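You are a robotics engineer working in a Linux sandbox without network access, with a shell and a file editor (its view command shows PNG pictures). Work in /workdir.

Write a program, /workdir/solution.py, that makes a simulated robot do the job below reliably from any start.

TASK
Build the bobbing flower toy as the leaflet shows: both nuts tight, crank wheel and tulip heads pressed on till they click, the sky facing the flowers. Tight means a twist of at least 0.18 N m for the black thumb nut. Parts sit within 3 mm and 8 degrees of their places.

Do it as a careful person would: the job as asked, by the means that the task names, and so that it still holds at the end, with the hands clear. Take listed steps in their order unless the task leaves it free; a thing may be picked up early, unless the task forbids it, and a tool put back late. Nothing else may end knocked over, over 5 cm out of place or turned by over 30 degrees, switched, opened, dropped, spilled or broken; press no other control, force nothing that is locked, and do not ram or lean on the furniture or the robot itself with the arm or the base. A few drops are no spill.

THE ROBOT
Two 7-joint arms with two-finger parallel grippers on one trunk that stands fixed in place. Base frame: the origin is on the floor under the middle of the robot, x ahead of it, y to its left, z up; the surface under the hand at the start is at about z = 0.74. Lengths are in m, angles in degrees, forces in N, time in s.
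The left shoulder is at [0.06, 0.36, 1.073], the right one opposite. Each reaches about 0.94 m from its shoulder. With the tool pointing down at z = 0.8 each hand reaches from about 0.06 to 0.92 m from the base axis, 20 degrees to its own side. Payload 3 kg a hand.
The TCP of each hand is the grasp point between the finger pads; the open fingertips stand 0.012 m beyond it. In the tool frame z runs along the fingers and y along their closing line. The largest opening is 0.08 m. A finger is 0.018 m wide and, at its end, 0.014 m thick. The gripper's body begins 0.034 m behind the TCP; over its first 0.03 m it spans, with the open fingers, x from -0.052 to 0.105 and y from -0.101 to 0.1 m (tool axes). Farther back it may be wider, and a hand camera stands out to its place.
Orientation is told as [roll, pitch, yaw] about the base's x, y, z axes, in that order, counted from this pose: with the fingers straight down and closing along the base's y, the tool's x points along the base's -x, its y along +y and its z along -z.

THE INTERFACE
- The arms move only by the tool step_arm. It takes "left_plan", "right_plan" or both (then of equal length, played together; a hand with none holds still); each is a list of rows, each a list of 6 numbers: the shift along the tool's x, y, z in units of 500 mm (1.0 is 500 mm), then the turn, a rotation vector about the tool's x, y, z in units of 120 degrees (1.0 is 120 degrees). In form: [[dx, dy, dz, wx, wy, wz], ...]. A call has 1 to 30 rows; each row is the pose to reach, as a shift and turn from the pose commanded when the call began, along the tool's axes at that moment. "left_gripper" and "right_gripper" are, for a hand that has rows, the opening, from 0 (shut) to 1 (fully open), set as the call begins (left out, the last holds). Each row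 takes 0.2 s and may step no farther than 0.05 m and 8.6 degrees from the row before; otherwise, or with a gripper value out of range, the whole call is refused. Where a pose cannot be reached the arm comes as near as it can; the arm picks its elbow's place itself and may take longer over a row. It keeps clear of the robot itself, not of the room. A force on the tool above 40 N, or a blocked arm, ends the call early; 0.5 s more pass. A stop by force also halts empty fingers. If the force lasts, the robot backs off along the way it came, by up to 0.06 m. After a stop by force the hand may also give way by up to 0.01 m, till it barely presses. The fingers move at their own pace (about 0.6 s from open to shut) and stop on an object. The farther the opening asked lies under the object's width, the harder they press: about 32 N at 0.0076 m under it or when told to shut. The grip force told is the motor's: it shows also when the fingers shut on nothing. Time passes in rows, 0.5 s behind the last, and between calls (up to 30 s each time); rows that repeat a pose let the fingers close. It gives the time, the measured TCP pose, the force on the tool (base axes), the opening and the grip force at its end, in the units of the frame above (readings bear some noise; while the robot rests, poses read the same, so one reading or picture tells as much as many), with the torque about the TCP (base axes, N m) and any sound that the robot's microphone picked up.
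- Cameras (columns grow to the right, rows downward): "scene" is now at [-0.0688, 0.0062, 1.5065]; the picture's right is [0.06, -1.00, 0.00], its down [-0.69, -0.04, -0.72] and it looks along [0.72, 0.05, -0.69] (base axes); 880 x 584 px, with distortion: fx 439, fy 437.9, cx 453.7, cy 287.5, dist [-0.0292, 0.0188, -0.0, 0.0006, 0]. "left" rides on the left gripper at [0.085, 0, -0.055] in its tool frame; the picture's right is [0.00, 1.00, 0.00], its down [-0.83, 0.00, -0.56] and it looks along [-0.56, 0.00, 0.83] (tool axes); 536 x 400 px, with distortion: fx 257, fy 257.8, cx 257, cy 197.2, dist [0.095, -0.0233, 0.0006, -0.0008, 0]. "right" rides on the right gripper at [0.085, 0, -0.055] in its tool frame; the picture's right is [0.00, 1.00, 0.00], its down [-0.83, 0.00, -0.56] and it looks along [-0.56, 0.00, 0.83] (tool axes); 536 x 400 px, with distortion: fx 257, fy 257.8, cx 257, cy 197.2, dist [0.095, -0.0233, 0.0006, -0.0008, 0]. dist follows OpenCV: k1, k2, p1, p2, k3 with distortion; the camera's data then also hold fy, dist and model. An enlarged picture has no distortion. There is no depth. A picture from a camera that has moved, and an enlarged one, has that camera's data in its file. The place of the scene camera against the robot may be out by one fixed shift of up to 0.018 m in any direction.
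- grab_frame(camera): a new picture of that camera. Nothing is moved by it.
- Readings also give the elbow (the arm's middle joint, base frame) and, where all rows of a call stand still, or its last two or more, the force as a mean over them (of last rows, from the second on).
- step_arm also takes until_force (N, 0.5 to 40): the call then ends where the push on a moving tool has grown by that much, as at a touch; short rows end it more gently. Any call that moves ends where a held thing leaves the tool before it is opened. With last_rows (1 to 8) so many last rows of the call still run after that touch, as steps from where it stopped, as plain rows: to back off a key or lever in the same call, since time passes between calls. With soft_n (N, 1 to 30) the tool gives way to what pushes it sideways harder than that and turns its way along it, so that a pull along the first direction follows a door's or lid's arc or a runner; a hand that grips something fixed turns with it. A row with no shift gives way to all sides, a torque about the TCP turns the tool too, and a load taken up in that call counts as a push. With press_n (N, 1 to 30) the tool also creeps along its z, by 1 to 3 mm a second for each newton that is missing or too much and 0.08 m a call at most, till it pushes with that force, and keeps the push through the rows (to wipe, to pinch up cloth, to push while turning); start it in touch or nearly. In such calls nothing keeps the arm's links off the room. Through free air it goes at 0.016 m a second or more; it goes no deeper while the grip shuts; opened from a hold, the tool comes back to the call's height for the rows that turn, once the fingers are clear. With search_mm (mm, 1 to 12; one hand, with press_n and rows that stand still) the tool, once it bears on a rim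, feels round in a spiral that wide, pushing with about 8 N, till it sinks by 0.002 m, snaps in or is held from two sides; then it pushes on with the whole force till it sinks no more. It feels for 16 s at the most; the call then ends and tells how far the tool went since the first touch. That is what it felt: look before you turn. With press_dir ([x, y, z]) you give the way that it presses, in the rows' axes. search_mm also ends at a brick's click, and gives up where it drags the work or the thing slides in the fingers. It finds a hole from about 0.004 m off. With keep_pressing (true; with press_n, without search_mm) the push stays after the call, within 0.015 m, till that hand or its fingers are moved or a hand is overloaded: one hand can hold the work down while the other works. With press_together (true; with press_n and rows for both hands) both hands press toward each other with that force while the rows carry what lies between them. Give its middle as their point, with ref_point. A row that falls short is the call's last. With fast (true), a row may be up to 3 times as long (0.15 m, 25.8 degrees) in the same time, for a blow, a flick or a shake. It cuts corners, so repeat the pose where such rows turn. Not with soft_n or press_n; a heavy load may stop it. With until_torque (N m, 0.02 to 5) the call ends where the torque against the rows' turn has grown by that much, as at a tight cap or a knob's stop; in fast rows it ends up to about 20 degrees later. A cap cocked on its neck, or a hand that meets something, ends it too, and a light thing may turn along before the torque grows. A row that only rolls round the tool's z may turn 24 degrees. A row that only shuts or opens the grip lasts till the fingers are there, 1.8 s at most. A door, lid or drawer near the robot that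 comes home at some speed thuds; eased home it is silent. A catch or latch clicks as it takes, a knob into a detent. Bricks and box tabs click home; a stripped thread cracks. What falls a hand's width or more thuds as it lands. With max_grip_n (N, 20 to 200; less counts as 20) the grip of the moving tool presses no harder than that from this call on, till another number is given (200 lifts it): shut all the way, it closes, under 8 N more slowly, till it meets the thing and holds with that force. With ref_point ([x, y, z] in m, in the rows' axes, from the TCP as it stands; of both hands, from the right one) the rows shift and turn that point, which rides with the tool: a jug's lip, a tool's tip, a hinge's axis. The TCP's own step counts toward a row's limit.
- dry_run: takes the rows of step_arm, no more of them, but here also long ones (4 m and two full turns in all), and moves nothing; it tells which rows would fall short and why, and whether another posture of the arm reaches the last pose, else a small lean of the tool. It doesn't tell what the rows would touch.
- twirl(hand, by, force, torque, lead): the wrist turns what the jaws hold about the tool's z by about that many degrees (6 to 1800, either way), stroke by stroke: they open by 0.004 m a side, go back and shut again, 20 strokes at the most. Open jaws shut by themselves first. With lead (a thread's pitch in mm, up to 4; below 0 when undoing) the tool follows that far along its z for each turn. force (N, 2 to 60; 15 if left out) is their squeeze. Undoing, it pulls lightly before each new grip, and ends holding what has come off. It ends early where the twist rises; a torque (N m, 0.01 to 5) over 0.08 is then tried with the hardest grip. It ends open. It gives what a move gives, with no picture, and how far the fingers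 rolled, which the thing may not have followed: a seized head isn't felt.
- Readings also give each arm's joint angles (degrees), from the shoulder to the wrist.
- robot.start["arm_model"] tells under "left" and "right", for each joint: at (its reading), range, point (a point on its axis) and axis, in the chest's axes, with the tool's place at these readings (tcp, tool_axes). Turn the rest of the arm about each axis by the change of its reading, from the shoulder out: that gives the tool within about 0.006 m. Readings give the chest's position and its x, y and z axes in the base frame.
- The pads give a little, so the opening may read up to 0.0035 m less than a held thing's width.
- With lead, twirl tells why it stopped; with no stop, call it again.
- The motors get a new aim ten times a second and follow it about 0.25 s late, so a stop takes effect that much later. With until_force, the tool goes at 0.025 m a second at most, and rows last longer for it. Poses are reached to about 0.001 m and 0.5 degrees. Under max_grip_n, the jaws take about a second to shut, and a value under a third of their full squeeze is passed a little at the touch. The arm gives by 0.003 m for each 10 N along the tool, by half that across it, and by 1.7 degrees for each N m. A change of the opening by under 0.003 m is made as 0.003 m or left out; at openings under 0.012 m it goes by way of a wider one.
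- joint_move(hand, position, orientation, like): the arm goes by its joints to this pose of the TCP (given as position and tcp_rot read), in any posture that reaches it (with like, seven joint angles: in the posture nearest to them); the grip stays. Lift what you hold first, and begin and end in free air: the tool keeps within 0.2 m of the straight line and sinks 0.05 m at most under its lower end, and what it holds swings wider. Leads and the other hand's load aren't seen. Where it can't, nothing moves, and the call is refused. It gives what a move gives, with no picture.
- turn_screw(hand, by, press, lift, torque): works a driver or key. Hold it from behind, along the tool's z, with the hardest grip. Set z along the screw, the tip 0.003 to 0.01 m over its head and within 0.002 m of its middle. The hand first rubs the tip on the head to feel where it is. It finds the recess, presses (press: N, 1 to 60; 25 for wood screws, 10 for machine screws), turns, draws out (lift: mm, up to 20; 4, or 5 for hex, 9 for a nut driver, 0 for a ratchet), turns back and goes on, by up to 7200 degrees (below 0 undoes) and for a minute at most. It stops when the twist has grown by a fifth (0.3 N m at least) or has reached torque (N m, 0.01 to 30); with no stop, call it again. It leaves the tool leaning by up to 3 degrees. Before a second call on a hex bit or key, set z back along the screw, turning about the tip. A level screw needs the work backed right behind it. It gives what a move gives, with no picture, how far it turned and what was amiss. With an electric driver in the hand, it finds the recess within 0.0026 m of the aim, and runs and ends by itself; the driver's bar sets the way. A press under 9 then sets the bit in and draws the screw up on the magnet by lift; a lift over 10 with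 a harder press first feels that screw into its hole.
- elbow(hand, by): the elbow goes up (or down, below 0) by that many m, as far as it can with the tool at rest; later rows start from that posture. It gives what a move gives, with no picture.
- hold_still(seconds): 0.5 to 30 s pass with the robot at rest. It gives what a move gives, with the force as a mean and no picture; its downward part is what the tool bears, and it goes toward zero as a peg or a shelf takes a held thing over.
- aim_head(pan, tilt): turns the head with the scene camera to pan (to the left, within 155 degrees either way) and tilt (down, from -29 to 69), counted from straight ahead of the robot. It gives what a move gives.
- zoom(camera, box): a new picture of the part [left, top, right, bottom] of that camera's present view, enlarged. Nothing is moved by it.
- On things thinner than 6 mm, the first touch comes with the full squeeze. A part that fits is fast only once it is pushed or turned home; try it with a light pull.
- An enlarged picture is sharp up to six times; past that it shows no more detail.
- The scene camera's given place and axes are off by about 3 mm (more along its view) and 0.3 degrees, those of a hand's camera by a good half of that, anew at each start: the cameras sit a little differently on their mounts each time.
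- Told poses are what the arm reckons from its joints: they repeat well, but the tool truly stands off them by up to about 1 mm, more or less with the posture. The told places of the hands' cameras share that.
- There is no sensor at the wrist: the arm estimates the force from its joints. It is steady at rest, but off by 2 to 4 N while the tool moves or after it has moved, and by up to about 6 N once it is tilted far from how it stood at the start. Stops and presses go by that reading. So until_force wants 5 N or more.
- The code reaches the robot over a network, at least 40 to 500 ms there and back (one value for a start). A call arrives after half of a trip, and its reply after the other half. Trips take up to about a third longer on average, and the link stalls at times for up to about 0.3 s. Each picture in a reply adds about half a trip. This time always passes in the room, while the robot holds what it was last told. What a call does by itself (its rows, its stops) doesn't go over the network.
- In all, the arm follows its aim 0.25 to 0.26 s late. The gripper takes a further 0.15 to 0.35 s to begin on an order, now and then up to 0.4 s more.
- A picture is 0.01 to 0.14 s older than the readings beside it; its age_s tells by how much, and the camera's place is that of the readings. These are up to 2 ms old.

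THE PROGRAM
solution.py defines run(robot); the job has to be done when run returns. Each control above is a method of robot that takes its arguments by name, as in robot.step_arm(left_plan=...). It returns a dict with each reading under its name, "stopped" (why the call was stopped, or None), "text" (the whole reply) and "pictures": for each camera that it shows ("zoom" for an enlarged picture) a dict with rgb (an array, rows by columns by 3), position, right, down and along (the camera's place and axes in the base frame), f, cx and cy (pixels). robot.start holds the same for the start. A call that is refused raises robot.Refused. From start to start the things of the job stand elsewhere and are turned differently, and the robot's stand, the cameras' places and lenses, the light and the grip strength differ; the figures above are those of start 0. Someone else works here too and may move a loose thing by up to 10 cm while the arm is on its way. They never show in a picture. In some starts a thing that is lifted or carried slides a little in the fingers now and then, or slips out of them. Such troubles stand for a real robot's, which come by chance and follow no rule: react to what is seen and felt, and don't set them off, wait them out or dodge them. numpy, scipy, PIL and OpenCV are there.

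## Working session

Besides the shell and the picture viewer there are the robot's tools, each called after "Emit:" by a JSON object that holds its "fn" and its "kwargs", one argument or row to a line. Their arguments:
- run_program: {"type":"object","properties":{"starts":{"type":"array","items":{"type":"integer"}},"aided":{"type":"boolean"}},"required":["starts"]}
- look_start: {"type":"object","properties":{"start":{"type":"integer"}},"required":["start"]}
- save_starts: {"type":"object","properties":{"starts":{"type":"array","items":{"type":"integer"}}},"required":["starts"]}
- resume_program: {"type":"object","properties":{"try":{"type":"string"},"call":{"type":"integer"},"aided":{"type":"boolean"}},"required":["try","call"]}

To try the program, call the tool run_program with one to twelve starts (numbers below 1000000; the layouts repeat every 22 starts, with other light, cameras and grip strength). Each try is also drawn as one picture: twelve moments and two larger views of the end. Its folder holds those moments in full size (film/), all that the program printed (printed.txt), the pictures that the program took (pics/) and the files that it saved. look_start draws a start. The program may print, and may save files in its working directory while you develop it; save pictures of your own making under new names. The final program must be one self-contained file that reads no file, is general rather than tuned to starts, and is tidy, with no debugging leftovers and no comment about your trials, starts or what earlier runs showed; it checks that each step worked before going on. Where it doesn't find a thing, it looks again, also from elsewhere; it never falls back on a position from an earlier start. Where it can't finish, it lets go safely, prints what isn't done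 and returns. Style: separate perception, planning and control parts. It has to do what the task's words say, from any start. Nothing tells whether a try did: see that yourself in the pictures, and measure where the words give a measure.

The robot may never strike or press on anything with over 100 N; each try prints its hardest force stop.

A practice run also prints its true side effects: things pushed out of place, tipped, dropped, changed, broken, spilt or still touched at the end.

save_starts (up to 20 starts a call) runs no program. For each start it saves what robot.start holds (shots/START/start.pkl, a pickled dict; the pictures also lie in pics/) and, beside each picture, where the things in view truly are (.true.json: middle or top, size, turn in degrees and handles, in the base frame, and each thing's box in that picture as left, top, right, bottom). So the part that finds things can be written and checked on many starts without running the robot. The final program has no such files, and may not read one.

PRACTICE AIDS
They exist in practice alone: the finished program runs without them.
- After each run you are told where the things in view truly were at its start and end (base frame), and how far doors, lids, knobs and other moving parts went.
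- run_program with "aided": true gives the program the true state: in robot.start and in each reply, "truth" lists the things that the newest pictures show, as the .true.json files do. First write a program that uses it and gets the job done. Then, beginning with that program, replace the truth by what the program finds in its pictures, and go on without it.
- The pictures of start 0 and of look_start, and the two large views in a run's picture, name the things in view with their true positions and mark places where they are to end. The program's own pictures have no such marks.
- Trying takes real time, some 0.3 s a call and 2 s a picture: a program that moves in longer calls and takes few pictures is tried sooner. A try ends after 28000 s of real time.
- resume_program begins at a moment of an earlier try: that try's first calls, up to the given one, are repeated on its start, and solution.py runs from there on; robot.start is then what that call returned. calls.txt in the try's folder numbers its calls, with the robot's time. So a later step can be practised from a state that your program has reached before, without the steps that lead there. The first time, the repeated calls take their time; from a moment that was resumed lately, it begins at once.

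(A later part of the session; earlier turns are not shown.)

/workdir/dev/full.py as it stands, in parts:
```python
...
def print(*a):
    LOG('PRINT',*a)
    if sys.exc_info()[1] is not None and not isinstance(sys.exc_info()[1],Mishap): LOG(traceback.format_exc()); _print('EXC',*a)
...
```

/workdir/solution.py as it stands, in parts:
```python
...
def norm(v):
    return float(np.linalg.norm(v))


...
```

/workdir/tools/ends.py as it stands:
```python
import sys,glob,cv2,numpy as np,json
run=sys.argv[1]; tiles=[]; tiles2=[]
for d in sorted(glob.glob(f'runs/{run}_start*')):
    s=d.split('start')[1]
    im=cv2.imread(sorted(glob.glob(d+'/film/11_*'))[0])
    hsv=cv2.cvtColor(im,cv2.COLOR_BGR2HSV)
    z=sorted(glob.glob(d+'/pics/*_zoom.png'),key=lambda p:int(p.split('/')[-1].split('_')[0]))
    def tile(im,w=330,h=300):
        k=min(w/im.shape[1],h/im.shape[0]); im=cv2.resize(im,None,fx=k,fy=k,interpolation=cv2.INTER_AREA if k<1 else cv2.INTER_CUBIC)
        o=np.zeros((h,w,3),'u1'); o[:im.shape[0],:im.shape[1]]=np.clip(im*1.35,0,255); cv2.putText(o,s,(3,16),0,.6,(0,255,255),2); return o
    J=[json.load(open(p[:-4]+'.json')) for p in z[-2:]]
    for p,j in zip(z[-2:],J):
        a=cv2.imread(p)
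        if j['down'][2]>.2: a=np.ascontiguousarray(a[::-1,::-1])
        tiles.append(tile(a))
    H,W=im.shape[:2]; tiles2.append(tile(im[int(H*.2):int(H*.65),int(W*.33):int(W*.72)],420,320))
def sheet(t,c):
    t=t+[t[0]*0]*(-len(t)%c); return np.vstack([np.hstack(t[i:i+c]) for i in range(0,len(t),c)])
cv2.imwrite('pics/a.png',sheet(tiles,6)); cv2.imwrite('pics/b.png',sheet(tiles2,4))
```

View /workdir/pics/a.png

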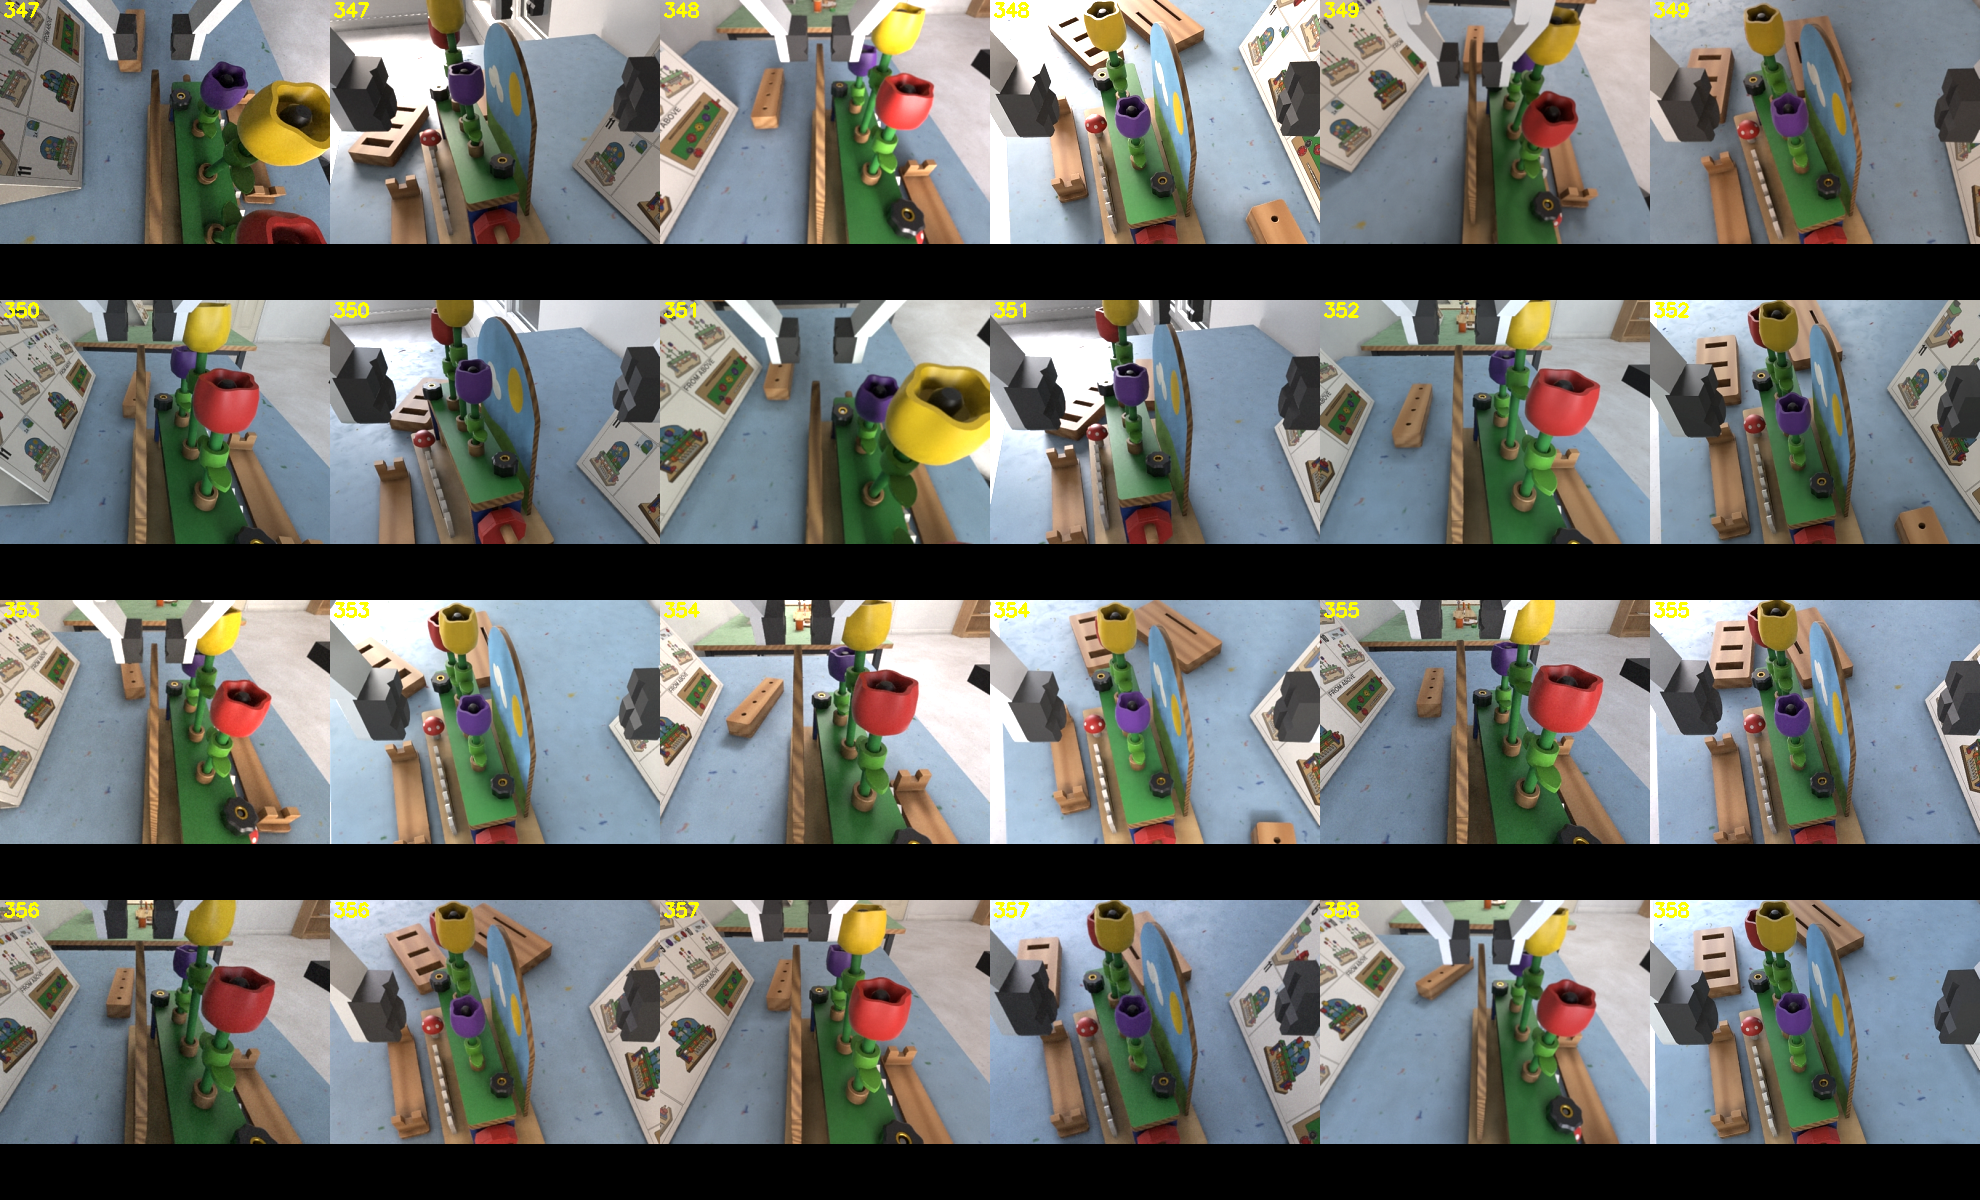

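View /workdir/pics/b.png

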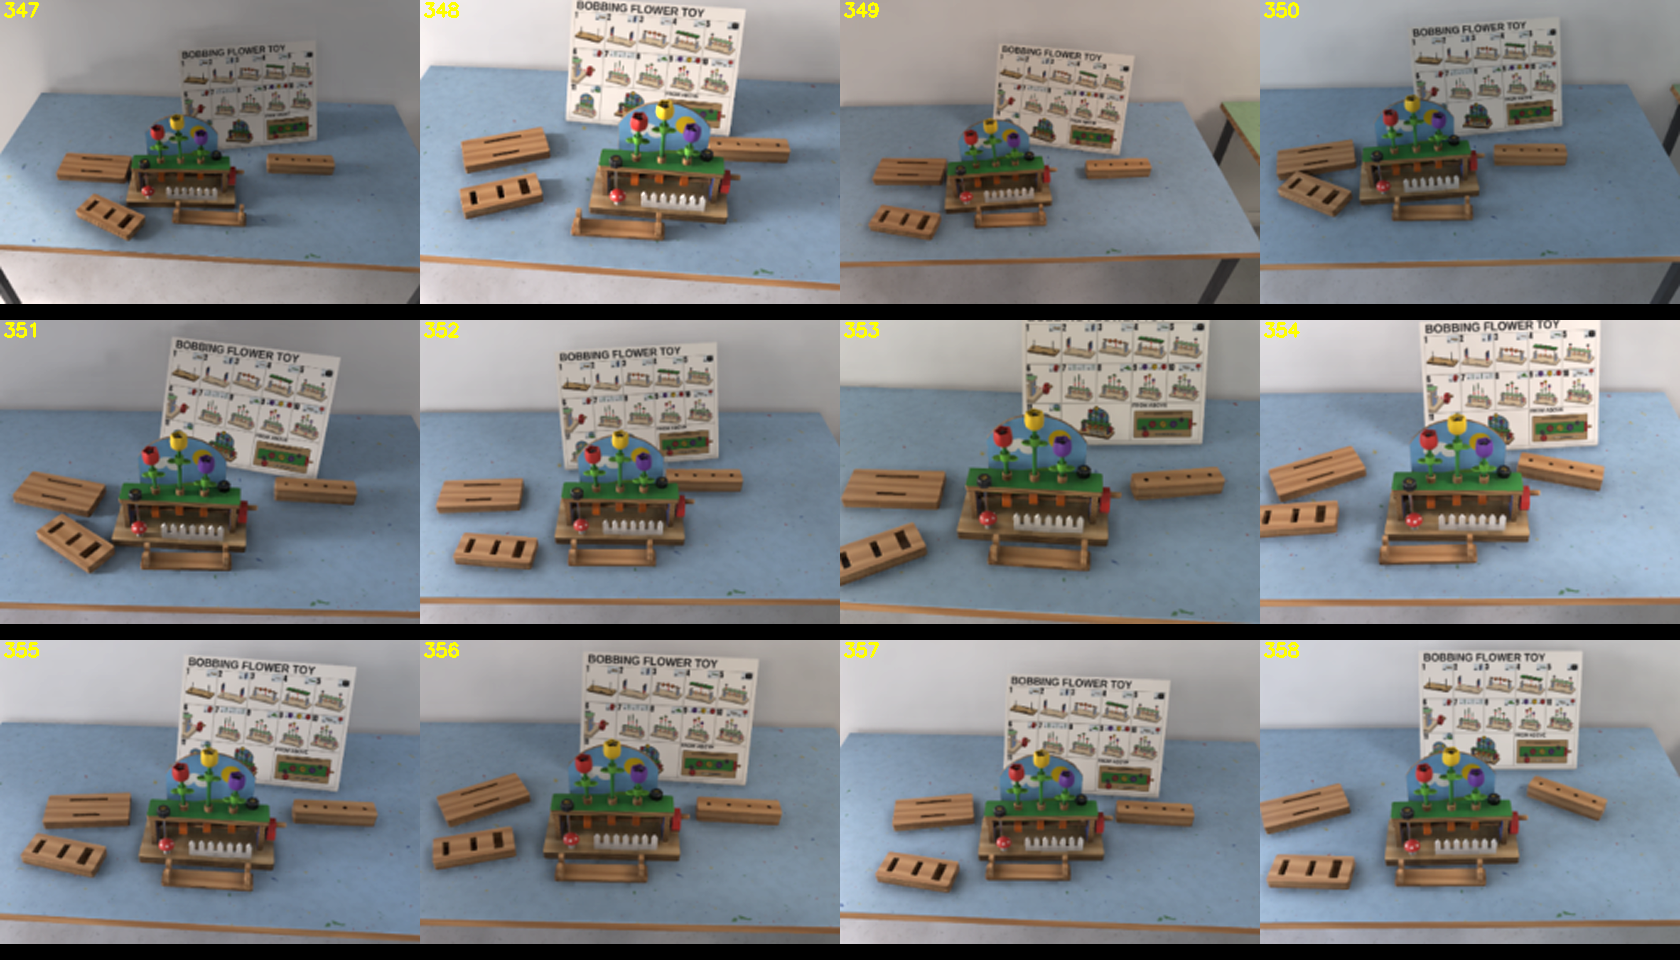

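```bash
cd /workdir; cat > tools/meas.py <<'EOF'
import sys,numpy as np
# per line: start | base x y yaw | wallL | wallR | deck | stemM | stemL | stemS | leafM | leafL | leafS | toad | fence | sky | nut | nut   (x y z [yaw])
NOM=dict(wallL=(-115,0,789),wallR=(115,0,789),deck=(0,0,845),stemM=(-52,0,None),stemL=(0,0,None),stemS=(52,0,None),toad=(-85,-48,770),fence=(30,-50,773),sky=(0,52,850),nutL=(-92,-20,852),nutR=(92,20,852))
for line in sys.stdin:
    if not line.strip(): continue
    s,*P=[p.split() for p in line.split('|')]; P=[np.array(p,float) for p in P]
    b=P[0]; d=P[1][:2]-P[2][:2]; a=np.arctan2(-d[1],-d[0]); R=np.array([[np.cos(a),np.sin(a)],[-np.sin(a),np.cos(a)]])
    names='wallL wallR deck stemM stemL stemS leafM leafL leafS toad fence sky nutL nutR'.split(); Q=dict(zip(names,P[1:])); off={}; ang={}
    for n,q in Q.items():
        if n.startswith('leaf'):
            st=Q['stem'+n[-1]]; off[n]=np.linalg.norm(q[:2]-st[:2]); ang[n]=(q[3]-b[2]+90)%180-90; off[n+'z']=abs(q[2]-st[2]-dict(M=24.5,L=36.3,S=13.4)[n[-1]]); continue
        x=R@(q[:2]-b[:2])-NOM[n][:2]; off[n]=np.linalg.norm([*x,0 if NOM[n][2] is None else q[2]-NOM[n][2]])
        if len(q)>3: ang[n]=(q[3]-b[2]+90)%180-90
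    w=sorted(off,key=off.get)[::-1][:3]; v=max(ang,key=lambda k:abs(ang[k]))
    print(s[0],' '.join(f'{k} {off[k]:.1f}' for k in w),'| angle',v,ang[v])
EOF
grep -n "^STUDS" src/*.py
python tools/meas.py <<'EOF'
347|730 117 -88|726 233 789 -88|735 3 789 -88|730 117 845 -88|727 169 873|728 119 891|732 65 870|726 169 897 -88|727 120 928 -87|731 65 883 -86|679 201 770|681 85 773 -88|782 119 850 -88|707 209 852|754 26 852
348|713 -9 -91|716 106 789 -91|711 -124 789 -91|714 -10 845 -91|714 41 875|712 -9 895|713 -62 864|713 40 899 -90|710 -9 931 -90|713 -63 878 -90|668 77 770|663 -38 773 -91|766 -11 850 -91|695 83 852|731 -102 852
349|741 78 -85|731 193 789 95|750 -36 789 95|741 78 845 -85|736 131 873|739 80 893|744 26 869|736 132 897 95|738 81 929 -84|744 27 882 -86|686 159 770|693 44 773 -85|792 82 850 -85|713 168 852|768 -12 852
350|759 77 -85|749 192 789 -85|770 -37 789 -85|760 77 845 -85|756 129 873|762 77 893|765 24 869|757 129 897 -84|763 78 929 -83|766 23 882 -81|704 157 770|712 43 773 -85|811 81 850 -85|731 167 852|788 -13 852
351|727 67 -93|731 182 789 -93|721 -48 789 -92|727 67 845 -93|728 120 874|729 67 895|725 14 865|727 121 899 91|731 67 931 -92|726 13 879 -93|682 154 770|675 39 773 -93|778 64 850 -93|711 160 852|742 -26 852
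352|723 22 -91|725 138 789 -91|722 -92 789 -91|724 22 845 -91|723 75 875|726 22 895|724 -30 864|722 76 899 89|728 22 931 -91|725 -29 878 -90|677 108 770|673 -7 773 -91|776 21 850 -91|705 115 852|742 -70 852
353|740 53 -90|741 169 789 -90|740 -61 789 -90|741 53 845 -90|740 106 874|743 53 895|741 2 865|739 107 899 -92|744 53 931 -91|742 3 878 -88|693 139 770|690 23 773 -90|792 53 850 -91|721 145 852|760 -39 852
354|718 -11 -91|720 104 789 -91|716 -126 789 -91|718 -11 845 -91|720 41 873|720 -11 894|718 -63 867|721 41 898 -91|722 -11 930 -91|719 -62 880 -91|671 75 770|667 -40 773 -91|770 -12 850 -91|699 81 852|736 -103 852
355|727 41 -91|729 156 789 -91|725 -74 789 -91|727 41 845 -91|727 94 873|729 41 894|726 -12 867|727 95 898 -89|731 41 931 -90|727 -13 880 -91|680 127 770|676 12 773 -91|779 40 850 -91|709 133 852|745 -51 852
356|741 38 -90|741 153 789 -90|740 -77 789 -90|741 38 845 -90|742 91 874|743 38 895|740 -14 865|741 92 899 -90|744 38 931 91|739 -14 879 -90|693 124 770|691 9 773 -90|793 38 850 -90|721 130 852|760 -54 852
357|744 54 -87|738 169 789 -87|749 -61 789 -87|744 53 845 -87|742 105 873|746 53 894|747 1 867|743 106 898 -87|748 53 930 -85|748 0 880 94|692 136 770|696 21 773 -87|796 56 850 -87|719 144 852|768 -37 852
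358|727 10 -89|725 125 789 -89|729 -104 789 -89|727 10 845 -89|725 63 874|729 10 894|729 -42 866|724 63 898 -89|731 10 931 -90|730 -41 880 88|678 94 770|678 -20 773 -89|779 11 850 -89|705 102 852|749 -81 852
EOF
cmp solution.py /tmp/final_058.py
```

```text
src/20_shapes.py:129:STUDS, PITCH = ((-92, -20), (92, 20)), 1.0
347 stemL 2.8 leafL 1.4 wallL 1.2 | angle leafS 2.0
348 leafL 2.0 stemM 2.0 stemS 1.5 | angle leafM 1.0
349 stemL 2.8 leafL 1.4 stemM 1.4 | angle leafL 1.0
350 stemL 3.0 stemM 1.8 stemS 1.7 | angle leafS 4.0
351 leafL 2.0 stemL 2.0 stemM 1.6 | angle leafM 4.0
352 stemL 3.0 leafL 2.0 stemS 1.7 | angle leafS 1.0
353 stemL 3.0 stemS 1.6 leafS 1.4 | angle leafM -2.0
354 leafL 2.0 stemL 2.0 leafS 1.4 | angle wallL 0.0
355 leafL 2.0 stemL 2.0 leafS 1.4 | angle leafM 2.0
356 stemL 2.0 leafM 1.4 stemM 1.3 | angle leafL 1.0
357 stemL 2.2 leafL 2.0 leafS 1.4 | angle leafL 2.0
358 leafL 2.0 stemL 2.0 stemM 1.5 | angle leafS -3.0
```

Emit:
{"fn": "run_program", "kwargs": {
  "starts": [359,360,361,362,363,364,365,366,367,368]
}}

```text
start 359: the program ran to its end; ended at 1960 s after 656 calls; force stops 0; side effects: none; picture: runs/059_start359/film.png
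truly, at the start (base frame, m): crank toy base middle [0.815, 0.05, 0.798], turned -98.0 degrees; blue side wall middle [0.6, 0.372, 0.791], turned -68.0 degrees; blue side wall middle [0.621, 0.318, 0.791], turned -68.0 degrees; camshaft middle [0.684, 0.069, 0.773], turned 100.0 degrees; green deck middle [0.563, 0.069, 0.753], turned -91.0 degrees; medium green stem middle [0.863, -0.315, 0.809], turned -83.0 degrees; leaf pair middle [0.615, -0.102, 0.747], turned -112.0 degrees; long green stem middle [0.852, -0.224, 0.821], turned -83.0 degrees; leaf pair middle [0.601, -0.251, 0.747], turned -90.0 degrees; short green stem middle [0.858, -0.27, 0.798], turned -83.0 degrees; leaf pair middle [0.591, -0.324, 0.747], turned -29.0 degrees; red toadstool middle [0.847, -0.178, 0.784], turned -83.0 degrees; white fence middle [0.827, 0.37, 0.775], turned -107.0 degrees; sky board middle [0.886, 0.351, 0.852], turned -107.0 degrees; black thumb nut middle [0.684, -0.097, 0.748], turned -105.0 degrees; black thumb nut middle [0.633, -0.171, 0.748], turned -92.0 degrees
truly, at the end (base frame, m): crank toy base middle [0.75, 0.063, 0.798], turned -90.0 degrees; blue side wall middle [0.749, 0.178, 0.789], turned 90.0 degrees; blue side wall middle [0.751, -0.052, 0.789], turned 91.0 degrees; camshaft middle [0.75, 0.057, 0.801], turned 0.0 degrees; green deck middle [0.75, 0.062, 0.845], turned -90.0 degrees; medium green stem middle [0.749, 0.115, 0.874], turned -86.0 degrees; leaf pair middle [0.752, 0.009, 0.878], turned -89.0 degrees; long green stem middle [0.752, 0.062, 0.895], turned -87.0 degrees; leaf pair middle [0.748, 0.116, 0.899], turned -87.0 degrees; short green stem middle [0.751, 0.01, 0.865], turned -89.0 degrees; leaf pair middle [0.754, 0.063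, 0.931], turned -87.0 degrees; red toadstool middle [0.702, 0.148, 0.77], turned -149.0 degrees; white fence middle [0.7, 0.032, 0.773], turned -90.0 degrees; sky board middle [0.802, 0.063, 0.85], turned -90.0 degrees; black thumb nut middle [0.73, 0.154, 0.852], turned 131.0 degrees; black thumb nut middle [0.771, -0.029, 0.852], turned -124.0 degrees
Trouble: the wall isn't in its place.
The toy is built.

start 360: the program ran to its end; ended at 1854 s after 623 calls; force stops 0; side effects: none; picture: runs/059_start360/film.png
truly, at the start (base frame, m): crank toy base middle [0.816, 0.042, 0.798], turned -83.0 degrees; blue side wall middle [0.686, 0.428, 0.791], turned -68.0 degrees; blue side wall middle [0.708, 0.374, 0.791], turned -68.0 degrees; camshaft middle [0.662, 0.08, 0.773], turned 97.0 degrees; green deck middle [0.566, 0.116, 0.753], turned -91.0 degrees; medium green stem middle [0.827, -0.343, 0.809], turned -93.0 degrees; leaf pair middle [0.633, -0.181, 0.747], turned -109.0 degrees; long green stem middle [0.832, -0.251, 0.821], turned -93.0 degrees; leaf pair middle [0.68, -0.22, 0.747], turned -80.0 degrees; short green stem middle [0.829, -0.297, 0.798], turned -93.0 degrees; leaf pair middle [0.62, -0.349, 0.747], turned -50.0 degrees; red toadstool middle [0.835, -0.205, 0.784], turned -93.0 degrees; white fence middle [0.852, 0.313, 0.775], turned -93.0 degrees; sky board middle [0.914, 0.31, 0.852], turned -93.0 degrees; black thumb nut middle [0.634, -0.102, 0.748], turned -87.0 degrees; black thumb nut middle [0.581, -0.2, 0.748], turned -118.0 degrees
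truly, at the end (base frame, m): crank toy base middle [0.725, -0.008, 0.798], turned -91.0 degrees; blue side wall middle [0.727, 0.107, 0.789], turned -91.0 degrees; blue side wall middle [0.724, -0.123, 0.789], turned -91.0 degrees; camshaft middle [0.725, -0.014, 0.801], turned -1.0 degrees; green deck middle [0.726, -0.009, 0.845], turned -91.0 degrees; medium green stem middle [0.726, 0.044, 0.874], turned -91.0 degrees; leaf pair middle [0.725, 0.045, 0.899], turned -91.0 degrees; long green stem middle [0.728, -0.008, 0.895], turned -89.0 degrees; leaf pair middle [0.729, -0.008, 0.931], turned -90.0 degrees; short green stem middle [0.726, -0.061, 0.865], turned -94.0 degrees; leaf pair middle [0.726, -0.062, 0.878], turned -90.0 degrees; red toadstool middle [0.679, 0.078, 0.77], turned -61.0 degrees; white fence middle [0.675, -0.037, 0.773], turned -91.0 degrees; sky board middle [0.777, -0.009, 0.85], turned -91.0 degrees; black thumb nut middle [0.744, -0.101, 0.852], turned -144.0 degrees; black thumb nut middle [0.707, 0.084, 0.852], turned -66.0 degrees
The toy is built.

start 361: the program ran to its end; ended at 1837 s after 616 calls; force stops 0; side effects: none; picture: runs/059_start361/film.png
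truly, at the start (base frame, m): crank toy base middle [0.807, 0.042, 0.798], turned -91.0 degrees; blue side wall middle [0.664, 0.384, 0.791], turned -85.0 degrees; blue side wall middle [0.668, 0.326, 0.791], turned -85.0 degrees; camshaft middle [0.675, 0.051, 0.773], turned 92.0 degrees; green deck middle [0.575, 0.038, 0.753], turned -96.0 degrees; medium green stem middle [0.84, -0.347, 0.809], turned -86.0 degrees; leaf pair middle [0.649, -0.152, 0.747], turned -106.0 degrees; long green stem middle [0.833, -0.255, 0.821], turned -86.0 degrees; leaf pair middle [0.622, -0.251, 0.747], turned -98.0 degrees; short green stem middle [0.837, -0.301, 0.798], turned -86.0 degrees; leaf pair middle [0.695, -0.282, 0.747], turned -45.0 degrees; red toadstool middle [0.83, -0.209, 0.784], turned -86.0 degrees; white fence middle [0.835, 0.306, 0.775], turned -57.0 degrees; sky board middle [0.887, 0.34, 0.852], turned -57.0 degrees; black thumb nut middle [0.556, -0.154, 0.748], turned -111.0 degrees; black thumb nut middle [0.738, -0.166, 0.748], turned -67.0 degrees
truly, at the end (base frame, m): crank toy base middle [0.742, 0.034, 0.798], turned -89.0 degrees; blue side wall middle [0.74, 0.149, 0.789], turned -89.0 degrees; blue side wall middle [0.744, -0.081, 0.789], turned -88.0 degrees; camshaft middle [0.742, 0.028, 0.801], turned 1.0 degrees; green deck middle [0.742, 0.033, 0.845], turned -89.0 degrees; medium green stem middle [0.74, 0.086, 0.875], turned -88.0 degrees; leaf pair middle [0.739, 0.088, 0.899], turned -89.0 degrees; long green stem middle [0.744, 0.034, 0.895], turned -86.0 degrees; leaf pair middle [0.742, -0.018, 0.878], turned -88.0 degrees; short green stem middle [0.742, -0.018, 0.865], turned -90.0 degrees; leaf pair middle [0.745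, 0.034, 0.931], turned -86.0 degrees; red toadstool middle [0.692, 0.118, 0.77], turned -44.0 degrees; white fence middle [0.692, 0.003, 0.773], turned -89.0 degrees; sky board middle [0.794, 0.035, 0.85], turned -89.0 degrees; black thumb nut middle [0.763, -0.058, 0.852], turned -164.0 degrees; black thumb nut middle [0.72, 0.125, 0.852], turned 31.0 degrees
The toy is built.

start 362: the program ran to its end; ended at 2243 s after 709 calls; force stops 0; side effects: none; picture: runs/059_start362/film.png
truly, at the start (base frame, m): crank toy base middle [0.786, 0.044, 0.798], turned -91.0 degrees; blue side wall middle [0.573, 0.367, 0.791], turned -80.0 degrees; blue side wall middle [0.583, 0.31, 0.791], turned -80.0 degrees; camshaft middle [0.663, 0.043, 0.773], turned 100.0 degrees; green deck middle [0.59, 0.045, 0.753], turned -88.0 degrees; medium green stem middle [0.83, -0.317, 0.809], turned -89.0 degrees; leaf pair middle [0.685, -0.148, 0.747], turned -88.0 degrees; long green stem middle [0.827, -0.225, 0.821], turned -89.0 degrees; leaf pair middle [0.66, -0.249, 0.747], turned -52.0 degrees; short green stem middle [0.829, -0.271, 0.798], turned -89.0 degrees; leaf pair middle [0.588, -0.284, 0.747], turned -51.0 degrees; red toadstool middle [0.826, -0.179, 0.784], turned -89.0 degrees; white fence middle [0.895, 0.253, 0.775], turned -90.0 degrees; sky board middle [0.958, 0.254, 0.852], turned -90.0 degrees; black thumb nut middle [0.609, -0.138, 0.748], turned -114.0 degrees; black thumb nut middle [0.6, -0.192, 0.748], turned -108.0 degrees
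truly, at the end (base frame, m): crank toy base middle [0.724, -0.069, 0.798], turned -92.0 degrees; blue side wall middle [0.729, 0.046, 0.789], turned -92.0 degrees; blue side wall middle [0.72, -0.183, 0.789], turned -92.0 degrees; camshaft middle [0.723, -0.075, 0.801], turned -2.0 degrees; green deck middle [0.725, -0.069, 0.845], turned -92.0 degrees; medium green stem middle [0.726, -0.018, 0.874], turned -90.0 degrees; leaf pair middle [0.728, -0.07, 0.931], turned -91.0 degrees; long green stem middle [0.727, -0.069, 0.894], turned -89.0 degrees; leaf pair middle [0.724, -0.122, 0.88], turned -91.0 degrees; short green stem middle [0.723, -0.122, 0.866], turned -93.0 degrees; leaf pair middle [0.724, -0.019, 0.898], turned -90.0 degrees; red toadstool middle [0.68, 0.018, 0.77], turned -137.0 degrees; white fence middle [0.673, -0.097, 0.773], turned -92.0 degrees; sky board middle [0.776, -0.071, 0.85], turned -92.0 degrees; black thumb nut middle [0.708, 0.024, 0.852], turned -109.0 degrees; black thumb nut middle [0.741, -0.161, 0.852], turned -170.0 degrees
Trouble: the red tulip slipped out of the fingers.
Trouble: the red tulip isn't where it was.
Trouble: the red tulip has slid in the fingers.
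Trouble: the red tulip has slid in the fingers.
The toy is built.

start 363: the program ran to its end; ended at 1811 s after 598 calls; force stops 0; side effects: none; picture: runs/059_start363/film.png
truly, at the start (base frame, m): crank toy base middle [0.787, 0.04, 0.798], turned -94.0 degrees; blue side wall middle [0.662, 0.355, 0.791], turned -125.0 degrees; blue side wall middle [0.629, 0.307, 0.791], turned -125.0 degrees; camshaft middle [0.663, 0.043, 0.773], turned 100.0 degrees; green deck middle [0.577, 0.037, 0.753], turned -99.0 degrees; medium green stem middle [0.838, -0.347, 0.809], turned -90.0 degrees; leaf pair middle [0.649, -0.15, 0.747], turned -135.0 degrees; long green stem middle [0.838, -0.255, 0.821], turned -90.0 degrees; leaf pair middle [0.608, -0.244, 0.747], turned -71.0 degrees; short green stem middle [0.838, -0.301, 0.798], turned -90.0 degrees; leaf pair middle [0.696, -0.277, 0.747], turned -46.0 degrees; red toadstool middle [0.838, -0.209, 0.784], turned -90.0 degrees; white fence middle [0.856, 0.351, 0.775], turned -58.0 degrees; sky board middle [0.908, 0.384, 0.852], turned -58.0 degrees; black thumb nut middle [0.558, -0.142, 0.748], turned -87.0 degrees; black thumb nut middle [0.553, -0.213, 0.748], turned -99.0 degrees
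truly, at the end (base frame, m): crank toy base middle [0.729, -0.03, 0.798], turned -91.0 degrees; blue side wall middle [0.73, 0.086, 0.789], turned -91.0 degrees; blue side wall middle [0.728, -0.144, 0.789], turned -91.0 degrees; camshaft middle [0.728, -0.036, 0.801], turned -1.0 degrees; green deck middle [0.729, -0.03, 0.845], turned -90.0 degrees; medium green stem middle [0.728, 0.023, 0.874], turned -91.0 degrees; leaf pair middle [0.728, 0.024, 0.898], turned -91.0 degrees; long green stem middle [0.731, -0.03, 0.894], turned -88.0 degrees; leaf pair middle [0.733, -0.029, 0.931], turned -89.0 degrees; short green stem middle [0.73, -0.082, 0.866], turned -88.0 degrees; leaf pair middle [0.73, -0.082, 0.88], turned -89.0 degrees; red toadstool middle [0.682, 0.056, 0.77], turned -45.0 degrees; white fence middle [0.679, -0.059, 0.773], turned -91.0 degrees; sky board middle [0.781, -0.03, 0.85], turned -90.0 degrees; black thumb nut middle [0.748, -0.122, 0.852], turned 7.0 degrees; black thumb nut middle [0.71, 0.063, 0.852], turned 143.0 degrees
The toy is built.

start 364: the program ran to its end; ended at 2098 s after 708 calls; force stops 0; side effects: none; picture: runs/059_start364/film.png
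truly, at the start (base frame, m): crank toy base middle [0.814, 0.049, 0.798], turned -93.0 degrees; blue side wall middle [0.588, 0.348, 0.791], turned -78.0 degrees; blue side wall middle [0.6, 0.291, 0.791], turned -78.0 degrees; camshaft middle [0.677, 0.038, 0.773], turned 102.0 degrees; green deck middle [0.579, 0.031, 0.753], turned -83.0 degrees; medium green stem middle [0.874, -0.346, 0.809], turned -77.0 degrees; leaf pair middle [0.711, -0.158, 0.747], turned -92.0 degrees; long green stem middle [0.853, -0.257, 0.821], turned -77.0 degrees; leaf pair middle [0.672, -0.237, 0.747], turned -88.0 degrees; short green stem middle [0.863, -0.302, 0.798], turned -77.0 degrees; leaf pair middle [0.576, -0.291, 0.747], turned -96.0 degrees; red toadstool middle [0.842, -0.212, 0.784], turned -77.0 degrees; white fence middle [0.846, 0.373, 0.775], turned -75.0 degrees; sky board middle [0.906, 0.389, 0.852], turned -75.0 degrees; black thumb nut middle [0.573, -0.134, 0.748], turned -119.0 degrees; black thumb nut middle [0.608, -0.225, 0.748], turned -91.0 degrees
truly, at the end (base frame, m): crank toy base middle [0.744, 0.051, 0.798], turned -90.0 degrees; blue side wall middle [0.743, 0.166, 0.789], turned -90.0 degrees; blue side wall middle [0.744, -0.064, 0.789], turned -90.0 degrees; camshaft middle [0.743, 0.045, 0.801], turned 0.0 degrees; green deck middle [0.744, 0.051, 0.845], turned -90.0 degrees; medium green stem middle [0.744, 0.103, 0.874], turned -91.0 degrees; leaf pair middle [0.741, 0.053, 0.931], turned -88.0 degrees; long green stem middle [0.742, 0.051, 0.894], turned -89.0 degrees; leaf pair middle [0.745, 0.103, 0.898], turned -89.0 degrees; short green stem middle [0.743, -0.001, 0.866], turned -88.0 degrees; leaf pair middle [0.743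, 0.0, 0.88], turned -89.0 degrees; red toadstool middle [0.695, 0.136, 0.77], turned -30.0 degrees; white fence middle [0.694, 0.021, 0.773], turned -90.0 degrees; sky board middle [0.796, 0.051, 0.85], turned -90.0 degrees; black thumb nut middle [0.764, -0.041, 0.852], turned -174.0 degrees; black thumb nut middle [0.723, 0.143, 0.852], turned 149.0 degrees
Trouble: the crank wheel isn't where it was.
Trouble: the fingers didn't get round the crank wheel.
Trouble: the yellow tulip slipped out of the fingers.
The toy is built.

start 365: the program ran to its end; ended at 1898 s after 621 calls; force stops 0; side effects: none; picture: runs/059_start365/film.png
truly, at the start (base frame, m): crank toy base middle [0.772, 0.043, 0.798], turned -90.0 degrees; blue side wall middle [0.693, 0.399, 0.791], turned -106.0 degrees; blue side wall middle [0.677, 0.343, 0.791], turned -106.0 degrees; camshaft middle [0.643, 0.043, 0.773], turned 105.0 degrees; green deck middle [0.565, 0.074, 0.753], turned -91.0 degrees; medium green stem middle [0.866, -0.325, 0.809], turned -77.0 degrees; leaf pair middle [0.699, -0.155, 0.747], turned -105.0 degrees; long green stem middle [0.845, -0.236, 0.821], turned -77.0 degrees; leaf pair middle [0.63, -0.262, 0.747], turned -94.0 degrees; short green stem middle [0.856, -0.281, 0.798], turned -77.0 degrees; leaf pair middle [0.618, -0.333, 0.747], turned -36.0 degrees; red toadstool middle [0.835, -0.191, 0.784], turned -77.0 degrees; white fence middle [0.859, 0.328, 0.775], turned -56.0 degrees; sky board middle [0.911, 0.363, 0.852], turned -56.0 degrees; black thumb nut middle [0.635, -0.152, 0.748], turned -93.0 degrees; black thumb nut middle [0.55, -0.17, 0.748], turned -79.0 degrees
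truly, at the end (base frame, m): crank toy base middle [0.713, -0.028, 0.798], turned -90.0 degrees; blue side wall middle [0.712, 0.087, 0.789], turned -90.0 degrees; blue side wall middle [0.714, -0.143, 0.789], turned -89.0 degrees; camshaft middle [0.712, -0.035, 0.801], turned 1.0 degrees; green deck middle [0.713, -0.028, 0.845], turned -90.0 degrees; medium green stem middle [0.712, 0.025, 0.873], turned -84.0 degrees; leaf pair middle [0.716, -0.028, 0.931], turned -89.0 degrees; long green stem middle [0.715, -0.028, 0.894], turned -84.0 degrees; leaf pair middle [0.715, -0.081, 0.88], turned -91.0 degrees; short green stem middle [0.714, -0.081, 0.867], turned -92.0 degrees; leaf pair middle [0.711, 0.026, 0.898], turned 90.0 degrees; red toadstool middle [0.665, 0.057, 0.77], turned -30.0 degrees; white fence middle [0.663, -0.058, 0.773], turned -89.0 degrees; sky board middle [0.765, -0.028, 0.85], turned -90.0 degrees; black thumb nut middle [0.692, 0.064, 0.852], turned 148.0 degrees; black thumb nut middle [0.733, -0.12, 0.852], turned -125.0 degrees
Trouble: the yellow tulip isn't where it was.
The toy is built.

start 366: the program ran to its end; ended at 2292 s after 770 calls; force stops 0; side effects: none; picture: runs/059_start366/film.png
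truly, at the start (base frame, m): crank toy base middle [0.795, 0.068, 0.798], turned -101.0 degrees; blue side wall middle [0.603, 0.365, 0.791], turned -89.0 degrees; blue side wall middle [0.604, 0.307, 0.791], turned -89.0 degrees; camshaft middle [0.663, 0.043, 0.773], turned 100.0 degrees; green deck middle [0.579, 0.036, 0.753], turned -99.0 degrees; medium green stem middle [0.889, -0.292, 0.809], turned -99.0 degrees; leaf pair middle [0.698, -0.145, 0.747], turned -111.0 degrees; long green stem middle [0.903, -0.201, 0.821], turned -99.0 degrees; leaf pair middle [0.629, -0.264, 0.747], turned -82.0 degrees; short green stem middle [0.896, -0.247, 0.798], turned -99.0 degrees; leaf pair middle [0.804, -0.317, 0.747], turned -98.0 degrees; red toadstool middle [0.91, -0.156, 0.784], turned -99.0 degrees; white fence middle [0.811, 0.393, 0.775], turned -100.0 degrees; sky board middle [0.872, 0.382, 0.852], turned -100.0 degrees; black thumb nut middle [0.738, -0.226, 0.748], turned -63.0 degrees; black thumb nut middle [0.619, -0.205, 0.748], turned -83.0 degrees
truly, at the end (base frame, m): crank toy base middle [0.759, 0.106, 0.798], turned -78.0 degrees; blue side wall middle [0.736, 0.219, 0.789], turned -78.0 degrees; blue side wall middle [0.783, -0.007, 0.789], turned -78.0 degrees; camshaft middle [0.76, 0.1, 0.801], turned 12.0 degrees; green deck middle [0.759, 0.105, 0.845], turned -78.0 degrees; medium green stem middle [0.748, 0.155, 0.874], turned -68.0 degrees; leaf pair middle [0.772, 0.053, 0.879], turned -78.0 degrees; long green stem middle [0.761, 0.106, 0.895], turned -76.0 degrees; leaf pair middle [0.747, 0.154, 0.899], turned -75.0 degrees; short green stem middle [0.771, 0.054, 0.865], turned -77.0 degrees; leaf pair middle [0.763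, 0.106, 0.931], turned -77.0 degrees; red toadstool middle [0.695, 0.18, 0.77], turned -64.0 degrees; white fence middle [0.717, 0.066, 0.773], turned 102.0 degrees; sky board middle [0.81, 0.116, 0.85], turned -78.0 degrees; black thumb nut middle [0.798, 0.02, 0.852], turned -30.0 degrees; black thumb nut middle [0.721, 0.192, 0.852], turned 102.0 degrees
Trouble: the deck isn't where it was.
Trouble: the fence isn't in its place.
Trouble: no hand can bring the fence to its place as things stand.
The toy is built.

start 367: the program ran to its end; ended at 1922 s after 661 calls; force stops 0; side effects: none; picture: runs/059_start367/film.png
truly, at the start (base frame, m): crank toy base middle [0.814, 0.069, 0.798], turned -88.0 degrees; blue side wall middle [0.6, 0.397, 0.791], turned -73.0 degrees; blue side wall middle [0.617, 0.342, 0.791], turned -73.0 degrees; camshaft middle [0.672, 0.085, 0.773], turned 100.0 degrees; green deck middle [0.569, 0.068, 0.753], turned -84.0 degrees; medium green stem middle [0.854, -0.313, 0.809], turned -90.0 degrees; leaf pair middle [0.617, -0.151, 0.747], turned -134.0 degrees; long green stem middle [0.853, -0.221, 0.821], turned -90.0 degrees; leaf pair middle [0.659, -0.223, 0.747], turned -95.0 degrees; short green stem middle [0.853, -0.267, 0.798], turned -90.0 degrees; leaf pair middle [0.649, -0.32, 0.747], turned -102.0 degrees; red toadstool middle [0.853, -0.175, 0.784], turned -90.0 degrees; white fence middle [0.813, 0.377, 0.775], turned -76.0 degrees; sky board middle [0.873, 0.392, 0.852], turned -76.0 degrees; black thumb nut middle [0.613, -0.092, 0.748], turned -95.0 degrees; black thumb nut middle [0.583, -0.217, 0.748], turned -81.0 degrees
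truly, at the end (base frame, m): crank toy base middle [0.739, 0.049, 0.798], turned -91.0 degrees; blue side wall middle [0.741, 0.165, 0.789], turned -91.0 degrees; blue side wall middle [0.737, -0.065, 0.789], turned -91.0 degrees; camshaft middle [0.739, 0.043, 0.801], turned 179.0 degrees; green deck middle [0.739, 0.049, 0.845], turned -91.0 degrees; medium green stem middle [0.739, 0.102, 0.877], turned -90.0 degrees; leaf pair middle [0.737, -0.003, 0.876], turned -92.0 degrees; long green stem middle [0.737, 0.049, 0.895], turned -92.0 degrees; leaf pair middle [0.738, 0.103, 0.901], turned -90.0 degrees; short green stem middle [0.737, -0.003, 0.863], turned -93.0 degrees; leaf pair middle [0.735, 0.049, 0.931], turned -91.0 degrees; red toadstool middle [0.692, 0.136, 0.77], turned -151.0 degrees; white fence middle [0.688, 0.02, 0.773], turned -91.0 degrees; sky board middle [0.791, 0.049, 0.85], turned -91.0 degrees; black thumb nut middle [0.72, 0.142, 0.852], turned -100.0 degrees; black thumb nut middle [0.757, -0.043, 0.852], turned -137.0 degrees
Trouble: the crank wheel isn't where it was.
The toy is built.

start 368: the program ran to its end; ended at 2923 s after 841 calls; force stops 0; side effects: none; picture: runs/059_start368/film.png
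truly, at the start (base frame, m): crank toy base middle [0.827, 0.067, 0.798], turned -74.0 degrees; blue side wall middle [0.66, 0.378, 0.791], turned -106.0 degrees; blue side wall middle [0.644, 0.322, 0.791], turned -106.0 degrees; camshaft middle [0.668, 0.037, 0.773], turned 105.0 degrees; green deck middle [0.573, 0.063, 0.753], turned -87.0 degrees; medium green stem middle [0.832, -0.323, 0.809], turned -95.0 degrees; leaf pair middle [0.697, -0.158, 0.747], turned -122.0 degrees; long green stem middle [0.84, -0.231, 0.821], turned -95.0 degrees; leaf pair middle [0.742, -0.297, 0.747], turned -98.0 degrees; short green stem middle [0.836, -0.277, 0.798], turned -95.0 degrees; leaf pair middle [0.609, -0.289, 0.747], turned -81.0 degrees; red toadstool middle [0.844, -0.186, 0.784], turned -95.0 degrees; white fence middle [0.846, 0.351, 0.775], turned -60.0 degrees; sky board middle [0.899, 0.382, 0.852], turned -60.0 degrees; black thumb nut middle [0.548, -0.118, 0.748], turned -63.0 degrees; black thumb nut middle [0.633, -0.184, 0.748], turned -126.0 degrees
truly, at the end (base frame, m): crank toy base middle [0.733, -0.011, 0.798], turned -91.0 degrees; blue side wall middle [0.734, 0.104, 0.789], turned -91.0 degrees; blue side wall middle [0.731, -0.126, 0.789], turned 90.0 degrees; camshaft middle [0.732, -0.017, 0.801], turned -1.0 degrees; green deck middle [0.733, -0.011, 0.845], turned -91.0 degrees; medium green stem middle [0.732, 0.042, 0.874], turned -92.0 degrees; leaf pair middle [0.735, -0.011, 0.931], turned 92.0 degrees; long green stem middle [0.734, -0.011, 0.895], turned -91.0 degrees; leaf pair middle [0.731, 0.042, 0.899], turned -92.0 degrees; short green stem middle [0.733, -0.064, 0.865], turned -91.0 degrees; leaf pair middle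 [0.733, -0.064, 0.878], turned -91.0 degrees; red toadstool middle [0.685, 0.074, 0.77], turned -61.0 degrees; white fence middle [0.682, -0.04, 0.773], turned -91.0 degrees; sky board middle [0.765, -0.023, 0.863], turned -88.0 degrees; black thumb nut middle [0.713, 0.081, 0.852], turned -143.0 degrees; black thumb nut middle [0.752, -0.103, 0.852], turned -173.0 degrees
Trouble: the nut slipped out of the fingers.
Trouble: the sky slipped out of the fingers.
Trouble: the sky can't be found.
Trouble: the sky can't be found.
Not done: sky.
```

```bash
cd /workdir; python tools/ends.py 059; python tools/meas.py <<'EOF'
359|750 63 -90|749 178 789 90|751 -52 789 91|750 62 845 -90|749 115 874|752 62 895|751 10 865|748 116 899 -87|754 63 931 -87|752 9 878 -89|702 148 770|700 32 773 -90|802 63 850 -90|730 154 852|771 -29 852
360|725 -8 -91|727 107 789 -91|724 -123 789 -91|726 -9 845 -91|726 44 874|728 -8 895|726 -61 865|725 45 899 -91|729 -8 931 -90|726 -62 878 -90|679 78 770|675 -37 773 -91|777 -9 850 -91|707 84 852|744 -101 852
361|742 34 -89|740 149 789 -89|744 -81 789 -88|742 33 845 -89|740 86 875|744 34 895|742 -18 865|739 88 899 -89|745 34 931 -86|742 -18 878 -88|692 118 770|692 3 773 -89|794 35 850 -89|720 125 852|763 -58 852
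362|724 -69 -92|729 46 789 -92|720 -183 789 -92|725 -69 845 -92|726 -18 874|727 -69 894|723 -122 866|724 -19 898 -90|728 -70 931 -91|724 -122 880 -91|680 18 770|673 -97 773 -92|776 -71 850 -92|708 24 852|741 -161 852
363|729 -30 -91|730 86 789 -91|728 -144 789 -91|729 -30 845 -90|728 23 874|731 -30 894|730 -82 866|728 24 898 -91|733 -29 931 -89|730 -82 880 -89|682 56 770|679 -59 773 -91|781 -30 850 -90|710 63 852|748 -122 852
364|744 51 -90|743 166 789 -90|744 -64 789 -90|744 51 845 -90|744 103 874|742 51 894|743 -1 866|745 103 898 -89|741 53 931 -88|743 0 880 -89|695 136 770|694 21 773 -90|796 51 850 -90|723 143 852|764 -41 852
365|713 -28 -90|712 87 789 -90|714 -143 789 -89|713 -28 845 -90|712 25 873|715 -28 894|714 -81 867|711 26 898 90|716 -28 931 -89|715 -81 880 -91|665 57 770|663 -58 773 -89|765 -28 850 -90|692 64 852|733 -120 852
366|759 106 -78|736 219 789 -78|783 -7 789 -78|759 105 845 -78|748 155 874|761 106 895|771 54 865|747 154 899 -75|763 106 931 -77|772 53 879 -78|695 180 770|717 66 773 102|810 116 850 -78|721 192 852|798 20 852
367|739 49 -91|741 165 789 -91|737 -65 789 -91|739 49 845 -91|739 102 877|737 49 895|737 -3 863|738 103 901 -90|735 49 931 -91|737 -3 876 -92|692 136 770|688 20 773 -91|791 49 850 -91|720 142 852|757 -43 852
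368|733 -11 -91|734 104 789 -91|731 -126 789 90|733 -11 845 -91|732 42 874|734 -11 895|733 -64 865|731 42 899 -92|735 -11 931 92|733 -64 878 -91|685 74 770|682 -40 773 -91|765 -23 863 -88|713 81 852|752 -103 852
EOF
cmp solution.py /tmp/final_058.py; cmp solution.py runs/059_start368/solution.py; grep -h "slipped" runs/058_*/printed.txt runs/059_*/printed.txt | wc -l; grep -l slipped runs/058_*/printed.txt runs/059_*/printed.txt; cat runs/058_*/printed.txt runs/059_*/printed.txt | sed 's/the [a-z ]* \(slipped\|has slid\|isn.t where\|has been moved\)/X \1/' | sort | uniq -c | sort -rn
```

```text
359 leafL 2.2 stemL 2.2 leafS 1.4 | angle leafM 3.0
360 stemL 3.0 stemS 2.0 leafM 1.4 | angle leafL 1.0
361 leafM 2.2 stemL 2.0 stemM 1.1 | angle leafL 3.0
362 stemL 3.0 leafM 2.2 stemS 1.5 | angle leafM 2.0
363 leafL 2.2 stemL 2.0 stemM 1.8 | angle leafL 2.0
364 leafL 2.2 stemL 2.0 stemS 1.2 | angle leafL 2.0
365 stemL 2.0 leafM 1.4 stemS 1.1 | angle wallR 1.0
366 leafL 2.0 stemL 2.0 stemM 2.0 | angle leafM 3.0
367 leafL 2.0 stemL 2.0 leafM 1.4 | angle leafM 1.0
368 sky 26.4 stemM 2.0 toad 1.3 | angle leafL 3.0
12
runs/058_start347/printed.txt
runs/058_start349/printed.txt
runs/058_start356/printed.txt
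runs/058_start357/printed.txt
runs/059_start362/printed.txt
runs/059_start364/printed.txt
runs/059_start368/printed.txt
     21 The toy is built.
     12 Trouble: X slipped out of the fingers.
      8 Trouble: X isn't where it was.
      4 Trouble: X has slid in the fingers.
      3 Trouble: no hand can bring the toadstool to its place as things stand.
      2 Trouble: the sky can't be found.
      1 Trouble: the wall isn't in its place.
      1 Trouble: the fingers didn't get round the crank wheel.
      1 Trouble: the fingers didn't close on the nut.
      1 Trouble: the fingers didn't close on the leaf pair.
      1 Trouble: the fence isn't in its place.
      1 Trouble: the crank wheel can't be made out at its place.
      1 Trouble: no hand can bring the fence to its place as things stand.
      1 Trouble: X has been moved.
      1 Not done: sky.
```

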